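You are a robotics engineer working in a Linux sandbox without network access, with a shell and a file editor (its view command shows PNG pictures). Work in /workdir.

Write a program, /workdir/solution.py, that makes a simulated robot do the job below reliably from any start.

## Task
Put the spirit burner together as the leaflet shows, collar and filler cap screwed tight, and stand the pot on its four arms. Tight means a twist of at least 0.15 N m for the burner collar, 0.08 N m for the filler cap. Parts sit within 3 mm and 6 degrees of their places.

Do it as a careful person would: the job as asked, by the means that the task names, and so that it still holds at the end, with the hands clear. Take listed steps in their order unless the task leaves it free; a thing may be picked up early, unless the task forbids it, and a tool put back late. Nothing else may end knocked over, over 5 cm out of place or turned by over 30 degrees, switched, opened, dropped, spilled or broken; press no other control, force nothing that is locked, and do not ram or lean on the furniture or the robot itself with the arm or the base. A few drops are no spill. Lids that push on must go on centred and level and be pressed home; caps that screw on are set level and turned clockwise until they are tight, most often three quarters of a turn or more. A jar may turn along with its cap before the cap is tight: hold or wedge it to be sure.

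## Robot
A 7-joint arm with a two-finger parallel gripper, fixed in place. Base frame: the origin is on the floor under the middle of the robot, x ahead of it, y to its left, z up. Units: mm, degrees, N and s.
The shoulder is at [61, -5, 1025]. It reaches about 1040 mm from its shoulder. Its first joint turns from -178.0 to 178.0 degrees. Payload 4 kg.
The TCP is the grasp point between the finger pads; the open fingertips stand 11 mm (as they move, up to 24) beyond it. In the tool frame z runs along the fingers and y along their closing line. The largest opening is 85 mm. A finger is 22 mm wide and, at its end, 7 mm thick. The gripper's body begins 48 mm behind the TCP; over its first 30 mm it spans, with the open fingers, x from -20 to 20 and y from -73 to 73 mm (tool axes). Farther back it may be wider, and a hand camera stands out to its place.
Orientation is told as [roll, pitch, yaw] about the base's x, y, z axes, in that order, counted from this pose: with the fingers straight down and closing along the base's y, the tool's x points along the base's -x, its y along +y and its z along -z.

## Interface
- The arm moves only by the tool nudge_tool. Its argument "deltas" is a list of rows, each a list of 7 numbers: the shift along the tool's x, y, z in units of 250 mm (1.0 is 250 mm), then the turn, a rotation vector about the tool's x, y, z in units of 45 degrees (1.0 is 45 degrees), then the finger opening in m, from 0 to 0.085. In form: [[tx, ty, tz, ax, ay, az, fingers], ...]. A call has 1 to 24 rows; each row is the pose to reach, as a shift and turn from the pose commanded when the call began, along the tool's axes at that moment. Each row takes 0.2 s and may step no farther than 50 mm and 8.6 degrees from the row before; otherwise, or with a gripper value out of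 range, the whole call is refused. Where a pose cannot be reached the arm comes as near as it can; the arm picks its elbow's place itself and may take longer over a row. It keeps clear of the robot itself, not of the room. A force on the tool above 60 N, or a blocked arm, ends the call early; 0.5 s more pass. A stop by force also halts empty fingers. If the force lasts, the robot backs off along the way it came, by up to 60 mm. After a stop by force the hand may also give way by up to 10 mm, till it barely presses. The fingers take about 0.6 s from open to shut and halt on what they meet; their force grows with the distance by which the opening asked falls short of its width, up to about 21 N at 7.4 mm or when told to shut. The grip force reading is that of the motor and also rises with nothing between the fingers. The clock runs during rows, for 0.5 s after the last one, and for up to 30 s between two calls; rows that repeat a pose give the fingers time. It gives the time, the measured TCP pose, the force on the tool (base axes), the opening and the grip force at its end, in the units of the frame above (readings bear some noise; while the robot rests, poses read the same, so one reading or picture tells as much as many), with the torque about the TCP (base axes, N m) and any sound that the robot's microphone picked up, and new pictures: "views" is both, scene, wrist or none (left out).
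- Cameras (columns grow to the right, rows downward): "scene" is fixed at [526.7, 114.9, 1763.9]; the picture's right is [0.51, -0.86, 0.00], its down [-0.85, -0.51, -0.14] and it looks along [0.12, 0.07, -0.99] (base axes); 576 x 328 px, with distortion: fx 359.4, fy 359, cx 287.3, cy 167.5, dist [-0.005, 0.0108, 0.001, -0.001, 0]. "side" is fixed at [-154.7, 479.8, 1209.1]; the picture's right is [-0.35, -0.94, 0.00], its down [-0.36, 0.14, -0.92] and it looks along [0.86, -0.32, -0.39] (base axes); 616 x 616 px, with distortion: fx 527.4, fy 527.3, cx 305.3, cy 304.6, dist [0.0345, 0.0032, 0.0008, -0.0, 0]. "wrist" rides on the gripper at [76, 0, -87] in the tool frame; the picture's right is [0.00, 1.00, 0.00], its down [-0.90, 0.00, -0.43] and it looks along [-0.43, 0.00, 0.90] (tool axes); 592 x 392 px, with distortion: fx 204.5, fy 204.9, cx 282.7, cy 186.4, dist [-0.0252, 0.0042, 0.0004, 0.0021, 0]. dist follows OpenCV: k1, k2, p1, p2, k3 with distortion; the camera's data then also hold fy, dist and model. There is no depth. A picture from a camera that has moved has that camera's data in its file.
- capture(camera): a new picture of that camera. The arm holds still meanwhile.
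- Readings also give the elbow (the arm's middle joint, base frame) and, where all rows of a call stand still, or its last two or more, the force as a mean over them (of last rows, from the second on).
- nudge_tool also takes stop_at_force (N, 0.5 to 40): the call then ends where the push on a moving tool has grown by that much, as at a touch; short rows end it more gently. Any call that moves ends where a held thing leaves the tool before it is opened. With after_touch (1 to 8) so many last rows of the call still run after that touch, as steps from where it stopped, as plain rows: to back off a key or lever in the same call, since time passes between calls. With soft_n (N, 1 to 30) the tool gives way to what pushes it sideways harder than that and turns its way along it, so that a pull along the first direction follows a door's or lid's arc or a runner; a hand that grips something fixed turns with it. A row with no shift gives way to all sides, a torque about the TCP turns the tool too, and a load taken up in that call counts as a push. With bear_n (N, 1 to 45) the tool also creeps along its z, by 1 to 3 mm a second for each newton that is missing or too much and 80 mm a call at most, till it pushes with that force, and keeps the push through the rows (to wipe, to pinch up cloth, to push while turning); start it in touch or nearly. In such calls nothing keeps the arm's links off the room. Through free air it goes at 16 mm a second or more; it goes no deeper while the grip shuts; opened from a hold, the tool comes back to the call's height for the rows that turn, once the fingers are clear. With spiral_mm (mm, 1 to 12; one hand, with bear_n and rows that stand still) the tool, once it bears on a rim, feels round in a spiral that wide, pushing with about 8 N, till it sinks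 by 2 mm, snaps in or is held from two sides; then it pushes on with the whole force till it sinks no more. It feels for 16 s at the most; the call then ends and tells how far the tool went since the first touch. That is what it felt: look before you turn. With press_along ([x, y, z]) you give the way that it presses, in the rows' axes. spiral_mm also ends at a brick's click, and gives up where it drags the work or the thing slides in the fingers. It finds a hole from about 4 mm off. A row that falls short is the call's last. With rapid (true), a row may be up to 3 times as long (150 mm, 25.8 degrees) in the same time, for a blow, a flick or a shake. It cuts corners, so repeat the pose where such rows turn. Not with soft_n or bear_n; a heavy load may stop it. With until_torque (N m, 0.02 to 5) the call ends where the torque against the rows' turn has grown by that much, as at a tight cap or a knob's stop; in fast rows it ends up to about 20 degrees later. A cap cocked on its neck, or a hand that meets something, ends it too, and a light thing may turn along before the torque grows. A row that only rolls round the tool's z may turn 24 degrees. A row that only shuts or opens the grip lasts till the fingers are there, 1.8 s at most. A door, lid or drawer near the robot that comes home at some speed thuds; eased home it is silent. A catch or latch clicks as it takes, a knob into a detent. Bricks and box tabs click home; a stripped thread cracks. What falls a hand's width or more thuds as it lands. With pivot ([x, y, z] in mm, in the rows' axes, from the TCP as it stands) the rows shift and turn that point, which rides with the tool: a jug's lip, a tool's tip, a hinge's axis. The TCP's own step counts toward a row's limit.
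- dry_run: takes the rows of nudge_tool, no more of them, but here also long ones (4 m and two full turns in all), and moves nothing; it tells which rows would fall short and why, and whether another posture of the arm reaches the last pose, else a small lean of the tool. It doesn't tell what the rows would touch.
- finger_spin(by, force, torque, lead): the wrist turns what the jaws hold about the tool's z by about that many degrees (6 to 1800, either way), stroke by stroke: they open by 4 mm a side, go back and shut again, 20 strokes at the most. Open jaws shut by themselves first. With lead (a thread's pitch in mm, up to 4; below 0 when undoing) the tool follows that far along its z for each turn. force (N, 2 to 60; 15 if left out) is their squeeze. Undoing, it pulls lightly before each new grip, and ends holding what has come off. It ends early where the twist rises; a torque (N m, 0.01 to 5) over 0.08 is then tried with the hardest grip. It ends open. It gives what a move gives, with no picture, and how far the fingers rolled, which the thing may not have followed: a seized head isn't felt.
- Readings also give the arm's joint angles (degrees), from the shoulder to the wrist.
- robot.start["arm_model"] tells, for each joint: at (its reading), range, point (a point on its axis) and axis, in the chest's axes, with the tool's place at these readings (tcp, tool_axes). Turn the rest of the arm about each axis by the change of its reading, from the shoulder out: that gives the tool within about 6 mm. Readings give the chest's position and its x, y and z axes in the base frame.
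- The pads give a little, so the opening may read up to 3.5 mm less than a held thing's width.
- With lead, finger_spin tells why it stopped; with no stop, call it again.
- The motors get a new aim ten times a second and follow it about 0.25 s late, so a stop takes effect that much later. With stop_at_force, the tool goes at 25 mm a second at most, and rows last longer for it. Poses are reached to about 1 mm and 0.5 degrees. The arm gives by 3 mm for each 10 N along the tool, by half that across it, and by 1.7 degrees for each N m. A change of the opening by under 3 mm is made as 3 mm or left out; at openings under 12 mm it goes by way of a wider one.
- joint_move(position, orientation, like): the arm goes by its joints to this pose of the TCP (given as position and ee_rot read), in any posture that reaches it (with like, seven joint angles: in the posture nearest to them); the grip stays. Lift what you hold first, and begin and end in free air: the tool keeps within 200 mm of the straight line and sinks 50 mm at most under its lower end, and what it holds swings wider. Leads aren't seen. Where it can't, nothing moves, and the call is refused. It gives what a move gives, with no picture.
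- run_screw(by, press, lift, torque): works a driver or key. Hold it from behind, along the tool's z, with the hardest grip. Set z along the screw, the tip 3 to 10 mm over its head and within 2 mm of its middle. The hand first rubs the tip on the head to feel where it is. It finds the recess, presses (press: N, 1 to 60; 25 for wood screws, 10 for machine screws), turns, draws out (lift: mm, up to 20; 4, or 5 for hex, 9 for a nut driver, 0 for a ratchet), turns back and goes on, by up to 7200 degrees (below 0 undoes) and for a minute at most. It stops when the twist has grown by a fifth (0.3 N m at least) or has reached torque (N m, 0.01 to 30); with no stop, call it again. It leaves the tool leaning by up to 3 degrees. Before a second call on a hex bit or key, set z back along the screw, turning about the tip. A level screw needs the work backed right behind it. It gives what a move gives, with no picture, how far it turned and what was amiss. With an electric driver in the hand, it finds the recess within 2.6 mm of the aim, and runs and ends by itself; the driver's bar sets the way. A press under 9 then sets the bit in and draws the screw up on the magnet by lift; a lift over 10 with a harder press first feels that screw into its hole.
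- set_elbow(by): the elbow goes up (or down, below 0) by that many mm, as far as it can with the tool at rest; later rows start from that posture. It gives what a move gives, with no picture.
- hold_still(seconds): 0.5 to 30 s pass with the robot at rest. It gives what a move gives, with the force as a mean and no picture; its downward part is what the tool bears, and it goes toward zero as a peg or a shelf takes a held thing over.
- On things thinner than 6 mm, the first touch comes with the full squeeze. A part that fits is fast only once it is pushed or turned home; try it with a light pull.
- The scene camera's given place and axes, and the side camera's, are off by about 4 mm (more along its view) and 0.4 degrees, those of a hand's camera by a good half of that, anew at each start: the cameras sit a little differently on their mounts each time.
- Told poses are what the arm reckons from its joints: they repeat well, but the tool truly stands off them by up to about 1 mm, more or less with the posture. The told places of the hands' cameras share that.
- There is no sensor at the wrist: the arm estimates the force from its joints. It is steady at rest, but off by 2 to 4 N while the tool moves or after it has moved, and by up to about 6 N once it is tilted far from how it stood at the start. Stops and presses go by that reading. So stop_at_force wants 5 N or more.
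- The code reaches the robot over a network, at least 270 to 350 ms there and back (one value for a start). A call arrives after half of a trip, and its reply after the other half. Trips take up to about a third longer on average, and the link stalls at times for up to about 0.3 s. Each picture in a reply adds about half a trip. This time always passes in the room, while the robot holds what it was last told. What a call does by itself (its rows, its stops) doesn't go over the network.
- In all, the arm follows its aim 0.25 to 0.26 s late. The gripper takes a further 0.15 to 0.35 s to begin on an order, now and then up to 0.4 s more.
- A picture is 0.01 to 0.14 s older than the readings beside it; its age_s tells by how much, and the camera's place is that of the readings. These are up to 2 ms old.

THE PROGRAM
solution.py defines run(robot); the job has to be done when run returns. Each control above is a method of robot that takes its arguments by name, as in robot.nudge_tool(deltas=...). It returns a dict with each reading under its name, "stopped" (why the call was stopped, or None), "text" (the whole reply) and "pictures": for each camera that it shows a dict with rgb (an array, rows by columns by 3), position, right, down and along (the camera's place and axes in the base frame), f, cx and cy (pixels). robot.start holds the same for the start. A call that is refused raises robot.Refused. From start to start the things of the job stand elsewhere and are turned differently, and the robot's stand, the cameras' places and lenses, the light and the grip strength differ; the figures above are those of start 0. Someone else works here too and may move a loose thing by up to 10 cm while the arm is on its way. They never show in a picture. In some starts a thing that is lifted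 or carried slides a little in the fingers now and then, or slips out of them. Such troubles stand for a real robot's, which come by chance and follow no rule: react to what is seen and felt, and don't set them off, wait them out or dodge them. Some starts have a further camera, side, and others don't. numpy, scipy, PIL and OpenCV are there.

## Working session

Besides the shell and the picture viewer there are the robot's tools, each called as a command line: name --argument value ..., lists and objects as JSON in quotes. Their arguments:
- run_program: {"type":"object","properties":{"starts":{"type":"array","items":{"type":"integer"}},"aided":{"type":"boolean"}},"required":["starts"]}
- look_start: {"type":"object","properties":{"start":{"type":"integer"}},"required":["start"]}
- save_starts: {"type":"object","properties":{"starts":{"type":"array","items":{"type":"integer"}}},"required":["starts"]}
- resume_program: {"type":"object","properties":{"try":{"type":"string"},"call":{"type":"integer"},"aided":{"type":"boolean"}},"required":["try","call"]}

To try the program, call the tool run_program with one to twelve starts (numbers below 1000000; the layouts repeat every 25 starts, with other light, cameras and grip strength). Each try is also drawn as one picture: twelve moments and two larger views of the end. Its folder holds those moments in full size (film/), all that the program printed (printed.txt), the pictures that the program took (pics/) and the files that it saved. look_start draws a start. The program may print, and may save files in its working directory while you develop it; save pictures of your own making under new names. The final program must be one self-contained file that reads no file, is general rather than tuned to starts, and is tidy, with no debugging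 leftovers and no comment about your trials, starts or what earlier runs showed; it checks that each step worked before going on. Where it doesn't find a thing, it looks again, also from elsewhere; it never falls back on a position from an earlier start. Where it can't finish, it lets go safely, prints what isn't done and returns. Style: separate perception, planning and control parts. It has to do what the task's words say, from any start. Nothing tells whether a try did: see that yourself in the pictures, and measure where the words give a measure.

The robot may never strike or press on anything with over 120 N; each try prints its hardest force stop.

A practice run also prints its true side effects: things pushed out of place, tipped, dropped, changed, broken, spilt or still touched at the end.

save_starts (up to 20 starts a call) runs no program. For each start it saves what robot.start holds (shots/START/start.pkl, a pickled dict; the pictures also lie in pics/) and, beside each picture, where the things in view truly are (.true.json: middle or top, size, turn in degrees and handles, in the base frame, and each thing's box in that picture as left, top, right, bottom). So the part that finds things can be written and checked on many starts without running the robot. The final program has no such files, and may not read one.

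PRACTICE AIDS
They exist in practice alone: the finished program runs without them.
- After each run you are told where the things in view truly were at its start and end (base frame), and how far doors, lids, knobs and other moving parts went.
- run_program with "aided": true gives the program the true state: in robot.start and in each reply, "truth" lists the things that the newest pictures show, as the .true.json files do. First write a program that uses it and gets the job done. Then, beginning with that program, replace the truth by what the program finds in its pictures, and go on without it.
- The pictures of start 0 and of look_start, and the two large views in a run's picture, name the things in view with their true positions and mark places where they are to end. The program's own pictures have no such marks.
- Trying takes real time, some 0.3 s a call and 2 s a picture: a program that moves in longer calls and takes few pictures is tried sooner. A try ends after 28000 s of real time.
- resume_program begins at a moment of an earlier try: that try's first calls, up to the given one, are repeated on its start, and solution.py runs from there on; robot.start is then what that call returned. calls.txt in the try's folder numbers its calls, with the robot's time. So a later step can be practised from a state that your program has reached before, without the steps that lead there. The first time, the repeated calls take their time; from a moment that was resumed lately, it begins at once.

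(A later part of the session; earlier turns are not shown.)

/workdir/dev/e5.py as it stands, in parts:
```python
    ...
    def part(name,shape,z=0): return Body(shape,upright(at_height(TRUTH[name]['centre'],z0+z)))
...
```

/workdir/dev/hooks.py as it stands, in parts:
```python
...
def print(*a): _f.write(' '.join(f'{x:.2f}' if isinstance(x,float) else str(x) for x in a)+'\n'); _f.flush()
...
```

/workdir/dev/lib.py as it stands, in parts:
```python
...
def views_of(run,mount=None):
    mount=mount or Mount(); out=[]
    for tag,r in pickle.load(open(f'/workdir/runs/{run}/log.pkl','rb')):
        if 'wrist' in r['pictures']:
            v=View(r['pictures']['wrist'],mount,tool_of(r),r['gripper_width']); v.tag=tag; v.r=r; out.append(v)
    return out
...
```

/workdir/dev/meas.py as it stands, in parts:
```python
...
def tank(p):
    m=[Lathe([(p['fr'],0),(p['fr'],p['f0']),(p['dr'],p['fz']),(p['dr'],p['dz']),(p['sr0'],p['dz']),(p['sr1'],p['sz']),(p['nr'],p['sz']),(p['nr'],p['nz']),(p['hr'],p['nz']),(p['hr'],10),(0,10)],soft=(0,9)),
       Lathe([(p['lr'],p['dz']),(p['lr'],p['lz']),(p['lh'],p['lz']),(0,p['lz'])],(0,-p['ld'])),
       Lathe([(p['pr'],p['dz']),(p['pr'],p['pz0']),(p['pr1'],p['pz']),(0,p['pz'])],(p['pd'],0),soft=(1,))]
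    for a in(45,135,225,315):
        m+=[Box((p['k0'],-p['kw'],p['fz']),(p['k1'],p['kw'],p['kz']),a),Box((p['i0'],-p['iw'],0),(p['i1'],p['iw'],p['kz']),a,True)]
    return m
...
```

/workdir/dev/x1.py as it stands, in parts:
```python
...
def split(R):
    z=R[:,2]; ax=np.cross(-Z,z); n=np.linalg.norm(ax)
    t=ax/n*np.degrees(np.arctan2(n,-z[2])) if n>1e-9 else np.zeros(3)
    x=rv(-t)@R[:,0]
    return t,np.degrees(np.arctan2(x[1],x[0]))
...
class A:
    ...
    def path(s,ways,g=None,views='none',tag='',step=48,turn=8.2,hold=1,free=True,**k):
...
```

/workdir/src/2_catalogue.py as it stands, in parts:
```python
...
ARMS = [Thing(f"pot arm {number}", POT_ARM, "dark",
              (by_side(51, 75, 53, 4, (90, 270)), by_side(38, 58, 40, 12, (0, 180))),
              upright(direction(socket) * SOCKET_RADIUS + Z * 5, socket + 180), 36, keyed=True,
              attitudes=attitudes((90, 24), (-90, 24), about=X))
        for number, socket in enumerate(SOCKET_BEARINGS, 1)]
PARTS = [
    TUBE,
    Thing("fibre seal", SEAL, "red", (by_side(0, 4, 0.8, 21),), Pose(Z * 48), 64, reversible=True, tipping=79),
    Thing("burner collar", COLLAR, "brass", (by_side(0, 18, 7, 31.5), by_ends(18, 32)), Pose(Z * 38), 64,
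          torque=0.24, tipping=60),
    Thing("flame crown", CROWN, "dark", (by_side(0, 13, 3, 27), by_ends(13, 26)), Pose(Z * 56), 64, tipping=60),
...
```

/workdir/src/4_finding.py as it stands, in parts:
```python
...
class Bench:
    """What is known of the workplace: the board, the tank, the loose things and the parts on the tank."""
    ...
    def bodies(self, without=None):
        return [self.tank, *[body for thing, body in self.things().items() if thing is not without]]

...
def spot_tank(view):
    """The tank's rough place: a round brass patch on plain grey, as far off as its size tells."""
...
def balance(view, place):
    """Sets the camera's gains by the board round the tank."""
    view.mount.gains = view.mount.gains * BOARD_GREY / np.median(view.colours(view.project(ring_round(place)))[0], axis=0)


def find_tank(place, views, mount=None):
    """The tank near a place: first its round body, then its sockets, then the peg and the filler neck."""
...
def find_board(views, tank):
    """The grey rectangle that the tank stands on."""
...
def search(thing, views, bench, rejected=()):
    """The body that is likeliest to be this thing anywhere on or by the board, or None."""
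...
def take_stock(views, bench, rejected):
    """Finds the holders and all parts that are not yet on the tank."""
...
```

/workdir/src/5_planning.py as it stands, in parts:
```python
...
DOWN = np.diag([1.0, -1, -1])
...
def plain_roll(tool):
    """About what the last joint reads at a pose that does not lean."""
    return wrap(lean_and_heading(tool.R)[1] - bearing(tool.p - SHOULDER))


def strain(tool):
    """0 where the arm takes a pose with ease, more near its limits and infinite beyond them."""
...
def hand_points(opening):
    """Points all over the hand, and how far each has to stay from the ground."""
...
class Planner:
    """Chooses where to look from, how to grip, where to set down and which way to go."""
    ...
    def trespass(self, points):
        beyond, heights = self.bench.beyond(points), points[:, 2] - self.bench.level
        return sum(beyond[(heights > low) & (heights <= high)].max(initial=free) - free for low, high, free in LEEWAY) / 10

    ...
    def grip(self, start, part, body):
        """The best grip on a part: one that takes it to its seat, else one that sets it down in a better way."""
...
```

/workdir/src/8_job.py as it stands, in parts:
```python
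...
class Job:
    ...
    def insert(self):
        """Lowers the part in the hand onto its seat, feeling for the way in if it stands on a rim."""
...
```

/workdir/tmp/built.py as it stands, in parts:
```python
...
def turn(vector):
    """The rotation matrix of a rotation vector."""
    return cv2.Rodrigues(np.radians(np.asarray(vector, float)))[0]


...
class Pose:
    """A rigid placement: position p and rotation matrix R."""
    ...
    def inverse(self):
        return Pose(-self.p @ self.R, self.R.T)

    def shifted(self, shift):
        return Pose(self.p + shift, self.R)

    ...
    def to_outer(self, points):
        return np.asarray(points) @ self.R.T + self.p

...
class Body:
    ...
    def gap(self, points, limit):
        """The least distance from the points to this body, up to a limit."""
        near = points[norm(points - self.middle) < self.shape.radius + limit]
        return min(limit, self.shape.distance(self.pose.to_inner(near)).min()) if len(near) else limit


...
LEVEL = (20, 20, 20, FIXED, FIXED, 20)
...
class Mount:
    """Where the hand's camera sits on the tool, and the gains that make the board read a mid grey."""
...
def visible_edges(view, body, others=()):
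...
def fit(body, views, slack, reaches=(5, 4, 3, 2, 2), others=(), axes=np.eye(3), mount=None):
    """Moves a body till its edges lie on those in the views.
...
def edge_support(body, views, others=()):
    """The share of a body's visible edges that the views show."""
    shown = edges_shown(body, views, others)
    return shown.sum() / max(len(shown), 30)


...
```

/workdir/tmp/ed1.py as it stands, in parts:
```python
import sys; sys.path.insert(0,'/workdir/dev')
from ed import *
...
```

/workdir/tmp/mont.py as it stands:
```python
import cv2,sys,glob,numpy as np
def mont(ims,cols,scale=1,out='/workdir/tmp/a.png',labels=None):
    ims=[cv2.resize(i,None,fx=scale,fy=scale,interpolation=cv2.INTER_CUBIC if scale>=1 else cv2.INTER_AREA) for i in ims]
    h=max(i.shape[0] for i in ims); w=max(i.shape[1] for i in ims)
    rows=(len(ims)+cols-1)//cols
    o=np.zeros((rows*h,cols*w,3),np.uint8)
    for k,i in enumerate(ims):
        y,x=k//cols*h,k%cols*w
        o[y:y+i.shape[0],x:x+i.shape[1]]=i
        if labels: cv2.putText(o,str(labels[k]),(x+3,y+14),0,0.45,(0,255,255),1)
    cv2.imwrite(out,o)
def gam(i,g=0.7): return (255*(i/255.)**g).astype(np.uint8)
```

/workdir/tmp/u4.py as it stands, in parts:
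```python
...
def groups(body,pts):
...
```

run_program --starts '[0,6,12,18]' --aided true

```text
start 0: the program ran to its end; ended at 714 s after 208 calls; force stops 0; side effects: none; picture: runs/017_start0/film.png
truly, at the start (base frame, mm): spirit tank middle [682.0, 272.0, 761.0], turned -45.0 degrees; wick tube middle [502.0, 283.0, 767.0], turned -45.0 degrees; fibre seal middle [490.0, 457.0, 739.0], turned 91.0 degrees; flame crown middle [564.0, 221.0, 743.0], turned 96.0 degrees; wind guard middle [586.0, 486.0, 756.0], turned -68.0 degrees; copper snuffer middle [539.0, 259.0, 757.0], turned -140.0 degrees; pot arm middle [699.0, 122.0, 779.0], turned -135.0 degrees; pot arm middle [726.0, 96.0, 779.0], turned -135.0 degrees; pot arm middle [753.0, 69.0, 779.0], turned -135.0 degrees; pot arm middle [780.0, 42.0, 779.0], turned -135.0 degrees; one cup pot middle [852.0, 173.0, 778.0], turned -37.0 degrees; burner collar middle [557.0, 392.0, 746.0], turned 12.0 degrees; filler cap middle [686.0, 436.0, 747.0], turned 123.0 degrees; arm rack middle [725.0, 67.0, 749.0], turned -45.0 degrees
truly, at the end (base frame, mm): spirit tank middle [682.0, 272.0, 761.0], turned -45.0 degrees; wick tube middle [682.0, 272.0, 776.0], turned -60.0 degrees; fibre seal middle [682.0, 272.0, 787.0], turned 66.0 degrees; flame crown middle [682.0, 273.0, 799.0], turned 102.0 degrees; wind guard middle [682.0, 272.0, 788.0], turned -91.0 degrees; copper snuffer middle [712.0, 242.0, 789.0], turned -122.0 degrees; pot arm middle [700.0, 123.0, 779.0], turned -135.0 degrees; pot arm middle [727.0, 96.0, 779.0], turned -135.0 degrees; pot arm middle [753.0, 69.0, 779.0], turned -135.0 degrees; pot arm middle [780.0, 42.0, 779.0], turned -135.0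 degrees; one cup pot middle [852.0, 173.0, 778.0], turned -37.0 degrees; burner collar middle [682.0, 272.0, 784.0], turned 19.0 degrees; filler cap middle [651.0, 242.0, 779.0], turned 112.0 degrees; arm rack middle [725.0, 67.0, 749.0], turned -45.0 degrees; grey work board middle [665.0, 255.0, 731.0], turned -45.0 degrees; dry tag middle [939.0, -147.0, 767.0], turned 45.0 degrees

start 6: the program ran to its end; ended at 1202 s after 332 calls; force stops 0; side effects: sp arm0 on the floor; picture: runs/017_start6/film.png
truly, at the start (base frame, mm): spirit tank middle [612.0, 202.0, 761.0], turned -45.0 degrees; wick tube middle [431.0, 212.0, 767.0], turned -45.0 degrees; fibre seal middle [358.0, 238.0, 739.0], turned -128.0 degrees; flame crown middle [551.0, 325.0, 743.0], turned 66.0 degrees; wind guard middle [532.0, 455.0, 756.0], turned -32.0 degrees; copper snuffer middle [647.0, 342.0, 757.0], turned 78.0 degrees; pot arm middle [629.0, 52.0, 779.0], turned -135.0 degrees; pot arm middle [656.0, 25.0, 779.0], turned -135.0 degrees; pot arm middle [682.0, -2.0, 779.0], turned -135.0 degrees; pot arm middle [709.0, -29.0, 779.0], turned -135.0 degrees; one cup pot middle [752.0, 118.0, 778.0], turned -159.0 degrees; burner collar middle [539.0, 100.0, 746.0], turned -117.0 degrees; filler cap middle [602.0, 409.0, 735.0], turned -43.0 degrees; wick block middle [431.0, 212.0, 747.0], turned -45.0 degrees; arm rack middle [654.0, -4.0, 749.0], turned -45.0 degrees; grey work board middle [594.0, 184.0, 731.0], turned -45.0 degrees
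truly, at the end (base frame, mm): spirit tank middle [602.0, 184.0, 761.0], turned -53.0 degrees; wick tube middle [603.0, 184.0, 776.0], turned -69.0 degrees; fibre seal middle [603.0, 184.0, 787.0], turned -164.0 degrees; flame crown middle [603.0, 184.0, 799.0], turned 45.0 degrees; wind guard middle [603.0, 184.0, 788.0], turned -71.0 degrees; copper snuffer middle [628.0, 149.0, 789.0], turned -164.0 degrees; pot arm middle [182.0, 131.0, 26.0], turned -146.0 degrees; pot arm middle [543.0, 342.0, 765.0], turned 0.0 degrees; pot arm middle [519.0, 343.0, 744.0], turned 0.0 degrees; pot arm middle [447.0, 336.0, 744.0], turned 30.0 degrees; one cup pot middle [753.0, 119.0, 778.0], turned -160.0 degrees; burner collar middle [602.0, 184.0, 784.0], turned -31.0 degrees; filler cap middle [567.0, 158.0, 779.0], turned 48.0 degrees; carrier stem middle [421.0, 491.0, 820.0], turned -45.0 degrees; wick block middle [432.0, 212.0, 747.0], turned -45.0 degrees; small tea glass middle [350.0, 428.0, 764.0], turned -45.0 degrees

start 12: the program ran to its end; ended at 1137 s after 323 calls; force stops 0; side effects: none; picture: runs/017_start12/film.png
truly, at the start (base frame, mm): spirit tank middle [600.0, 395.0, 761.0], turned 57.0 degrees; wick tube middle [396.0, 389.0, 767.0], turned -45.0 degrees; fibre seal middle [390.0, 579.0, 735.0], turned -124.0 degrees; flame crown middle [573.0, 554.0, 743.0], turned -50.0 degrees; wind guard middle [408.0, 494.0, 756.0], turned -102.0 degrees; copper snuffer middle [449.0, 357.0, 757.0], turned -168.0 degrees; pot arm middle [593.0, 229.0, 779.0], turned -135.0 degrees; pot arm middle [620.0, 202.0, 779.0], turned -135.0 degrees; pot arm middle [647.0, 175.0, 779.0], turned -135.0 degrees; pot arm middle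 [674.0, 148.0, 779.0], turned -135.0 degrees; one cup pot middle [746.0, 279.0, 778.0], turned -37.0 degrees; burner collar middle [299.0, 438.0, 746.0], turned -144.0 degrees; filler cap middle [520.0, 544.0, 747.0], turned -162.0 degrees; small tea glass middle [251.0, 541.0, 764.0], turned -45.0 degrees; small tea glass middle [191.0, 601.0, 764.0], turned -45.0 degrees; wick block middle [396.0, 389.0, 747.0], turned -45.0 degrees
truly, at the end (base frame, mm): spirit tank middle [603.0, 388.0, 761.0], turned 55.0 degrees; wick tube middle [603.0, 389.0, 776.0], turned -65.0 degrees; fibre seal middle [603.0, 388.0, 787.0], turned -154.0 degrees; flame crown middle [602.0, 390.0, 799.0], turned -57.0 degrees; wind guard middle [603.0, 389.0, 788.0], turned -119.0 degrees; copper snuffer middle [627.0, 424.0, 789.0], turned -78.0 degrees; pot arm middle [593.0, 229.0, 779.0], turned -135.0 degrees; pot arm middle [377.0, 426.0, 744.0], turned 177.0 degrees; pot arm middle [530.0, 228.0, 744.0], turned 120.0 degrees; pot arm middle [497.0, 476.0, 744.0], turned 150.0 degrees; one cup pot middle [746.0, 279.0, 778.0], turned -37.0 degrees; burner collar middle [603.0, 388.0, 784.0], turned -166.0 degrees; filler cap middle [638.0, 364.0, 779.0], turned 80.0 degrees; arm rack middle [618.0, 173.0, 749.0], turned -45.0 degrees; grey work board middle [559.0, 361.0, 731.0], turned -45.0 degrees; wick block middle [396.0, 389.0, 747.0], turned -45.0 degrees

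start 18: the program ran to its end; ended at 663 s after 220 calls; force stops 0; side effects: none; picture: runs/017_start18/film.png
truly, at the start (base frame, mm): spirit tank middle [682.0, 343.0, 761.0], turned -45.0 degrees; wick tube middle [502.0, 354.0, 767.0], turned -45.0 degrees; fibre seal middle [460.0, 520.0, 727.0], turned -86.0 degrees; flame crown middle [549.0, 405.0, 743.0], turned -45.0 degrees; wind guard middle [536.0, 488.0, 756.0], turned -143.0 degrees; copper snuffer middle [785.0, 410.0, 757.0], turned 168.0 degrees; pot arm middle [699.0, 193.0, 779.0], turned -135.0 degrees; pot arm middle [726.0, 166.0, 779.0], turned -135.0 degrees; pot arm middle [753.0, 139.0, 779.0], turned -135.0 degrees; pot arm middle [780.0, 113.0, 779.0], turned -135.0 degrees; one cup pot middle [852.0, 244.0, 778.0], turned -37.0 degrees; burner collar middle [401.0, 459.0, 741.0], turned 11.0 degrees; filler cap middle [577.0, 286.0, 747.0], turned -3.0 degrees; wick block middle [502.0, 354.0, 747.0], turned -45.0 degrees
truly, at the end (base frame, mm): spirit tank middle [682.0, 343.0, 761.0], turned -45.0 degrees; wick tube middle [683.0, 342.0, 776.0], turned -93.0 degrees; fibre seal middle [683.0, 343.0, 787.0], turned -99.0 degrees; flame crown middle [549.0, 405.0, 743.0], turned -45.0 degrees; wind guard middle [536.0, 488.0, 756.0], turned -143.0 degrees; copper snuffer middle [785.0, 410.0, 757.0], turned 168.0 degrees; pot arm middle [700.0, 193.0, 779.0], turned -135.0 degrees; pot arm middle [727.0, 166.0, 779.0], turned -135.0 degrees; pot arm middle [753.0, 140.0, 779.0], turned -135.0 degrees; pot arm middle [780.0, 113.0, 779.0], turned -135.0 degrees; one cup pot middle [852.0, 244.0, 778.0], turned -37.0 degrees; burner collar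 middle [434.0, 414.0, 746.0], turned 53.0 degrees; filler cap middle [577.0, 286.0, 747.0], turned -3.0 degrees; wick block middle [502.0, 354.0, 747.0], turned -45.0 degrees; small tea glass middle [357.0, 506.0, 764.0], turned -45.0 degrees; small tea glass middle [421.0, 569.0, 764.0], turned -45.0 degrees
```

```bash
cd /workdir && cat > dev/s.sh <<'E'
#!/bin/bash
# usage: s.sh RUN 'from-pattern' nlines  (summary without calls)
grep -v '^  #' /workdir/runs/$1/log.txt | sed -n "/$2/,\$p" | head -${3:-60} | sed 's/  */ /g; s/\[ /[/g; s/ \]/]/g; s/\b0\././g' | tr '\n' ';' | sed 's/;=====/\n==/g' | cut -c1-${4:-1500}; echo
E
chmod +x dev/s.sh; dev/s.sh 017_start0 tank 130 900; tail -n1 runs/017_start*/log.txt
```

```text
tank [682.24 272.49 736.43] -44.92 .83 [74.5 -1.23 -87.1]
== wick tube; tank moved [.14 -.06 -.] -.04 .81; stock: MISSING []; FOUND wick tube err [-.5 -. -.5] tilt 1/0 1.00 .78; grip True [. . 59.5] 180.00 12 26; still [.38 . .] .78; in hand [-1.96 .22 -.03] [-.24 -2.3 .02] .78 ref [.55 -.12 1.76]; hand truth err [-.5 .1 -.4] tilt 1/1; in hand [-2.03 .14 -.17] [-.03 -2.42 .01] .67 ref [.55 -.12 1.76]; hand truth err [.3 . -1.] tilt 0/0; tank moved [-.33 .06 -.] .04 .81; down at [.68 -.09 14.14] 14.00; tank moved [.22 .08 .] -.10 .81; SITS wick tube [1.7 .35 .13] [.76 -1.87 -.02] .82
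== fibre seal; FOUND fibre seal err [-.3 .6 -.6] tilt 0/0 .89 .92; grip True [. . 24.6] 180.00 21 35; still [.2 .17 .] .94; in hand [.29 -.03 -.39] [-.03 .2 -.] .86 ref [-.3 -.07 1.09]; hand truth err [.1 .7 .4] tilt 0/0; in hand [.16 .01 -.21] [.01 -.12 .] .82 ref [-.3 -.07 1.09]; hand truth err [.3 .8 .2] tilt 0/0; tank moved [.34 -.17 .] .06 .85; down at [.16 .06 48.4] 48.00; tank moved [-.03 -.14 -.] -.04 .82; SITS fibre seal [.46 -.25 -.13] [.65 -.16 -.] .89
== burner collar; FOUND burner collar err [. -.2 -.6] tilt 0/0 .84 .83; grip True [. . 30.13] 180.00 31.50 45.50; still [-.11 .37 .] .83; in hand [-.31 .08 .21] [-.19 -.81 -.] .72 ref [.04 -.11 -.3]; hand truth err [.6 .1 -.3] tilt 0/0; in hand [-.47 .19 .25] [-.27 -1.58 .01] .67 ref [.04 -.11 -.3]; hand truth err [-.4 .4 .2] tilt 0/0; tank moved [-.23 .3 .] .01 .81; down at [.14 -.29 42.7] 42.40; tank moved [-. -.23 -.] -.10 .81; SITS burner collar [-.13 -.08 -.23] [-.41 -.15 .] .70
== flame crown; FOUND flame crown err [.4 -.2 -.1] tilt 0/0 .69 .89; grip True [. . 26.42] 180.00 27 41; still [-.07 .05 .] .89; in hand [-.24 -.01 .16] [-.05 -.57 .] .87 ref [-.08 -.1 -.12]; hand truth err [-. -. -.1] tilt 0/0; in hand [-.27 -. .24] [.01 -.5 .] .83 ref [-.08 -.1 -.12]; hand truth err [.1 -.4 -.2] tilt 0/1; tank moved [.1 .24 .] -.01 .84; down at [.04 .77 56.3] 56.00; tank moved [-.11 -.1 .] -.00 .84; SITS flame crown [-.34 .59 -.02] [.01 .07 -.] .92
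== filler cap; FOUND filler cap err [-.4 -.1 -.8] tilt 0/0 .95 .82; grip False [-3.75 . 31.05] 157.50 21 35; still [.58 .23 .] .86; in hand [.19 -.34 -.65] [.24 -.45 -.02] .77 ref [-.58 .31 .47]; hand truth err [. .2 -.5] tilt 0/0; in hand [-1.48 .14 .55] [-.07 -2.56 -.] .74 ref [-.58 .31 .47]; hand truth err [-.1 .5 -.2] tilt 0/0; FOUND filler cap err [-.1 .6 -.8] tilt 0/0 .94 .83; grip True [. . 31.8] 180.00 21 35; still [.13 .17 .] .93; in hand [-.15 .05 .18] [-.08 -.02 .] .84 ref [-.63 -.11 .89]; hand truth err [. -.1 -.5] tilt 0/0; in hand [.01 .03 .04] [-.01 -.1 .] .81 ref [-.63 -.11 .89]; hand truth err [-.1 .8 -.3] tilt 0/0; tank moved [-.08 .22 .] .08 .79; down at [.4 -42.3 41.6] 37.00; spiral [-.31 -43.14 36.1]; tank moved [-.28 -.09 .] -.21 .75; SITS filler cap [.28 .22 -.11] [.51 -1.01 -.] .89
== wind guard; FOUND wind guard err [. .1 -.6] tilt 0/0 .62 .83; grip True [-3.13 . 42.78] 172.50 58 72; still [.11 -.16 .] .81; in hand [.13 -.05 -.13] [.01 .03 -.] .87 ref [-.95 -.02 .16]; hand truth err [.6 1.1 .4] tilt 0/0; in hand [.14 -.09 -.07] [.08 .14 -.] .89 ref [-.95 -.02 .16]; hand truth err [.8 .6 .] tilt 0/0; tank moved [-.2 -.01 -.] -.06 .83; down at [.49 .99 32.7] 32.00; tank moved [.4 .2 .] -.00 .74; SITS wind guard [.51 -.15 .49] [.05 -.19 .] .89
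== copper snuffer; FOUND copper snuffer err [-.3 . -.6] tilt 0/0 .87 .76; grip True [. . 31.8] 180.00 21 35; still [.67 -.01 .] .83; in hand [-.03 -.09 -.09] [.33 -.18 .] .76 ref [.96 .1 -1.03]; hand truth err [-.2 .6 -.4] tilt 0/0; in hand [-.58 -.17 .72] [1.11 -.41 .01] .63 ref [.96 .1 -1.03]; hand truth err [-.1 -.1 -.6] tilt 0/0; tank moved [-.34 -.14 .] .08 .78; down at [42.59 .33 32.4] 32.00; tank moved [.39 -.06 .] -.06 .76; SITS copper snuffer [-.62 .56 -.69] [.4 .17 .] .77
== pot arm 1; FOUND pot arm 1 err [.4 .4 -.6] tilt 3/3 1.00 .82;pot arm 1: there is no room to grip it; FOUND pot arm 1 err [.3 .5 -.9] tilt 3/3 1.00 .80;pot arm 1: there is no room to grip it; FOUND pot arm 1 err [.6 .3 -.9] tilt 3/3 1.00 .81;pot arm 1: there is no room to grip it; FOUND pot arm 1 err [.6 .3 -.9] tilt 3/3 1.00 .82;pot arm 1: there is no room to grip it; FOUND pot arm 1 err [.5 . -1.] tilt 4/3 1.00 .80;pot arm 1: there is no room to grip it; FOUND pot arm 1 err [.5 .1 -.8] tilt 3/3 1.00 .81;pot arm 1: there is no room to grip it; FOUND pot arm 1 err [.4 .1 -.8] tilt 4/3 1.00 .82;pot arm 1: there is no room to grip it; FOUND pot arm 1 err [.6 . -.9] tilt 3/3 1.00 .81;pot arm 1: there is no room to grip it; FOUND pot arm 1 err [.6 -. -.9] tilt 4/3 1.00 .81;pot arm 1: there is no room to grip it;Stopped: the pot arm 1 could not be put in its place. Not done: pot arm 1, pot 

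==> runs/017_start0/log.txt <==
real 2829

==> runs/017_start12/log.txt <==
real 4180

==> runs/017_start18/log.txt <==
real 1760

==> runs/017_start6/log.txt <==
real 4465
```

```bash
cd /workdir && cat > tmp/u1.py <<'E'
import sys; sys.path.insert(0,'/workdir/dev')
from lib import *
def calib(run):
    m=Mount(); vs=views_of(run,m); cal=[v for v in vs if v.tag in('cal','')]
    cal=cal[:[i for i,v in enumerate(vs) if v.tag=='survey'][0]][-(4 if run<'017' else 6):]
    place=spot_tank(cal[0]); balance(cal[0],place); tank=find_tank(place,cal,m)
    if run<'017':
        sv=[v for v in vs if v.tag=='survey'][:8]; sv=[v for v in sv if edge_support(tank,[v])>.3 and len(visible_edges(v,tank).pixels)>300]
        fit(tank,sv+cal,LEVEL,(4,3,2,2),mount=m)
    b=Bench(); b.tank=tank; b.board=find_board(cal,tank)
    return vs,b,m
def truth(vs,name):
    for v in vs:
        for t in v.r['truth'] or []:
            if t['name']==name and 'tilt' in t: return t
E
cat > tmp/u14.py <<'E'
from u1 import *
vs,b,m=calib('017_start0'); sv=[v for v in vs if v.tag=='survey'][:8]
take_stock(sv,b,collections.defaultdict(list))
for p in PARTS[:7]: b.seated[p]=p.seat; del b.loose[p]
pl=Planner(b); part=ARMS[0]; print(pl.grip(vs[-1].tool,part,b.loose[part]))
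for yaw in (0,180):
    held=Pose((0,0,77),DOWN@turn(Z*yaw)); tool=b.tank.pose@part.seat@held.inverse()
    pts=tool.to_outer(hand_points(16)[0]); print(yaw,strain(tool),strain(tool.shifted(Z*70)),plain_roll(tool),pl.trespass(pts),[round(x.gap(pts,8),1) for x in b.bodies(part)])
    tool=b.loose[part].pose@held.inverse(); print('   pick',strain(tool),plain_roll(tool))
E
cd tmp; python3 u14.py 2>&1 | cut -c1-300 | tail; cd ..; dev/s.sh 017_start18 '== burner' 40 1700;  dev/s.sh 017_start6 '== pot arm 1' 50 2200
```

```text
None
0 inf inf 158.47515494552295 0.0 [8, 8, 8, 8, 8, 8, 8, 8, 8, 8, 8, 8, 8, 8]
   pick inf 42.470961876110266
180 inf inf -21.524845054477055 0.0 [8, 8, 8, 8, 8, 8, 8, 8, 8, 8, 8, 8, 8, 8]
   pick inf -137.52903812388976
===== burner collar; FOUND burner collar err [1. -.2 .3] tilt 31/31 .88 .80; grip False [9.36 . 27.5] 135.00 31.50 45.50; still [.06 .16 -.] .89; in hand [-.15 -.01 .26] [-.05 .25 -.] .89 ref [-.48 -.08 .42]; hand truth err [.4 -.4 .1] tilt 31/31; in hand [-.16 .05 .12] [-.08 -.25 -.] .96 ref [-.48 -.08 .42]; hand truth err [.6 -.4 -.2] tilt 2/2; FOUND burner collar err [.5 .2 .2] tilt 0/0 .86 .80; grip False [-1.17 . 30.05] 172.50 31.50 45.50; still [-.05 -.08 .] .77; in hand [-.44 -.08 .37] [.3 -.65 -.] .63 ref [-.03 .05 -.13]; hand truth err [.8 .3 .2] tilt 0/0; in hand [-.45 -.08 .42] [.19 -.61 .] .68 ref [-.03 .05 -.13]; hand truth err [.6 -.1 .9] tilt 0/0; FOUND burner collar err [.7 -.7 .2] tilt 0/0 .85 .81; grip False [. . 30.13] 180.00 31.50 45.50; still [.04 .38 .] .82;burner collar: stopped in row 6: the held thing left the tool; the commanded pose is now the measured one; tank moved [-.02 .05 .] -.03 .77; stock: MISSING []; FOUND burner collar err [.4 -.4 .2] tilt 0/0 .85 .80; grip False [. . 30.13] 180.00 31.50 45.50; still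 [.2 -.05 .] .78; in hand [-.53 .04 .44] [-.1 -.71 .] .80 ref [.25 -.06 -.24]; hand truth err [.7 -.3 1.1] tilt 0/0; in hand [-.58 .08 .59] [-.07 -.46 .] .78 ref [.25 -.06 -.24]; hand truth err [1. -.7 1.2] tilt 0/0; FOUND burner collar err [.2 .1 .2] tilt 0/0 .86 .77; grip False [-1.17 . 30.05] 172.50 31.50 45.50; still [.13 -.19 .] .79; in hand [-.46 .03 .42] [-.05 -.64 .] .72 ref [.66 -.03 .1]; hand truth err [1.2 -.4 .4] tilt 0/0; in hand [-.3 .07 .24] [-.18 -.5 .] .73 ref [.66 -.03 .1]; hand truth err [.9 -.3 1.1] tilt 0/0; FOUND burner collar err [.3 -.6 .2] tilt 0/0 .86 .79; grip False [. . 30.13] 180.00 31.50 45.50; still [-.08 .26 

===== pot arm 1; FOUND pot arm 1 err [-.4 .5 -.1] tilt 4/3 1.00 .79; grip True [. . 77.] 180.00 4 18; still [-.29 -.28 .] .91; in hand [.64 .53 -.2] [-.54 .6 -.] .79 ref [-.58 -.73 .74]; hand truth err [.2 . .] tilt 4/3; in hand [-2.34 .56 1.49] [-.56 -1.07 -.02] .75 ref [-.58 -.73 .74]; hand truth err [.1 .5 .7] tilt 0/1; tank moved [-.27 .07 .] .03 .86; down at [47.3 46.86 15.1] 5.00; spiral [51.14 40.52 14.83];pot arm 1: it did not go down on its seat; in hand [-.9 .58 .76] [-.71 -.21 -.01] .80 ref [-.58 -.73 .74]; hand truth err [-.3 .3 .3] tilt 0/0; FOUND pot arm 1 err [3.7 20.7 13.1] tilt 84/59 !!! .29 .32; tank moved [-.91 -.48 -.] -.88 .28; stock: 4 err [-7.9 21.2 3.8] tilt 67/59 !!! MISSING []; FOUND pot arm 1 err [.3 -.5 -.4] tilt 3/5 1.00 .48; grip True [. . 77.] 180.00 4 18; still [.42 -.82 -.] .41; in hand [-.04 -.27 .08] [.18 .12 .] .85 ref [-.09 .21 -.56]; hand truth err [-.6 .1 -.8] tilt 3/4; in hand [-1.69 -.38 1.13] [.54 -1.2 .01] .69 ref [-.09 .21 -.56]; hand truth err [.8 .4 -.5] tilt 0/0; tank moved [-.1 . -.] -.11 .85; down at [46.89 46.84 13.45] 5.00; spiral [48.12 48.24 13.46];pot arm 1: it did not go down on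 its seat; in hand [-1.74 -.3 1.04] [.42 -1.26 .01] .78 ref [-.09 .21 -.56]; hand truth err [-.1 .1 -1.] tilt 0/0; FOUND pot arm 1 err [2.4 -6. -2.6] tilt 97/59 !!! .27 .27; tank moved [2.9 -3.35 .] -1.83 .78; stock: 3 err [9.8 -12.6 16.] tilt 83/59 !!! | 4 err [16.2 10.2 -50.9] tilt 86/4 !!! MISSING []; FOUND pot arm 1 err [.1 .4 -.5] tilt 4/4 1.00 .79; grip True [. . 77.] 180.00 4 18; still [.28 -.05 .] .91; in hand [-1.74 -.16 1.19] [.11 -.64 .01] .85 ref [.23 .1 -.59]; hand truth err [-.2 .4 .] tilt 4/4; in hand [-1.67 -.24 1.02] [.4 -1.44 .01] .77 ref [.23 .1 -.59]; hand truth err [.4 .3 -.4] tilt 0/0; tank moved [2.65 -3. -.] -1.69 .82; down at [47.18 47.19 13.92] 5.00; spiral [47.29 39.36 13.83];pot arm 1: it did not go down on its seat; in hand [-2.38 -.17 1.62] [.32 -1.77 .01] .77 ref [.23 .1 -.59]; hand truth err [-.1 -.4 -.1] tilt 0/1; FOUND pot arm 1 err [-1.2 22.9 -10.6] tilt 80/25 !!! .27 .23; tank moved [-5.28 -3.21 .] -1.86 .78; stock: 2 err [37.9 -16.2 19.8] tilt 97/59 !!! | 3 err [22.6 -13.2 -3.6] tilt 70/59 !!! MISS
```

```bash
cd /workdir && grep -h 'hand truth' runs/017_start*/log.txt | python3 -c "
import sys,re,numpy as np
for l in sys.stdin:
    e=np.array(re.search(r'\[(.*)\]',l).group(1).split(),float); a,b=re.search(r'tilt (\d+)/(\d+)',l).groups()
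    if np.abs(e).max()>1.6 or abs(int(a)-int(b))>2: print(l.strip())
"; grep -c 'grip [TF]' runs/017_start*/log.txt; grep -h 'left the tool' runs/017_start*/log.txt | cut -c1-150; cat tmp/tab.py | head -20; grep -h 'down at' runs/017_start12/log.txt | tail -4
```

```text
hand truth err [ 1.  -1.9  0.4] tilt 0/1
runs/017_start0/log.txt:8
runs/017_start12/log.txt:13
runs/017_start18/log.txt:18
runs/017_start6/log.txt:13
  #135 426s nudge 6  [434.9, 412.6, 807.3] [-0.1, -0.1, 131.5] F [0.2, 1.2, 0.7] [-0.17, 0.0, -0.01] w 0.00 32.30 [18, 65, -64, 79, 59, 72, -135] STOP
burner collar: stopped in row 6: the held thing left the tool; the commanded pose is now the measured one
import json,glob,pickle,os,numpy as np,sys
def things(s):
    out={}
    for f in glob.glob(f'/workdir/shots/{s}/pics/*.true.json'):
        for t in json.load(open(f))['things']:
            out[(t['name'],tuple(t['centre']))]=t
    return list(out.values())
if __name__=='__main__':
  for s in sorted(int(x) for x in os.listdir('/workdir/shots')):
    T=things(s)
    d=pickle.load(open(f'/workdir/shots/{s}/start.pkl','rb'))
    wb=[t for t in T if t['name']=='wick tube'][0]
    c=np.array(wb['centre'][:2])+np.array([162,-29])
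    u=np.array([1,-1])/2**.5; v=np.array([1,1])/2**.5
    print('---',s,'board',c,list(d['pictures']),d['position'])
    line=''
    for t in sorted(T,key=lambda t:t['name']):
        if t['name'] in('spirit tank','fibre seal','flame crown','wind guard','copper snuffer','burner collar','filler cap','one cup pot'):
            p=np.array(t['centre'][:2])-c
            flag='' if t['tilt']==0 and t['foot_top_z'][0]==737 else f" **z{t['centre'][2]:.0f} tilt{t['tilt']}**"
   down at [43.55 -0.15 32.  ] 32.00
   down at [47.21 46.22 14.21] 5.00
   down at [46.53 46.5  14.63] 5.00
   down at [46.13 46.16 14.32] 5.00
```

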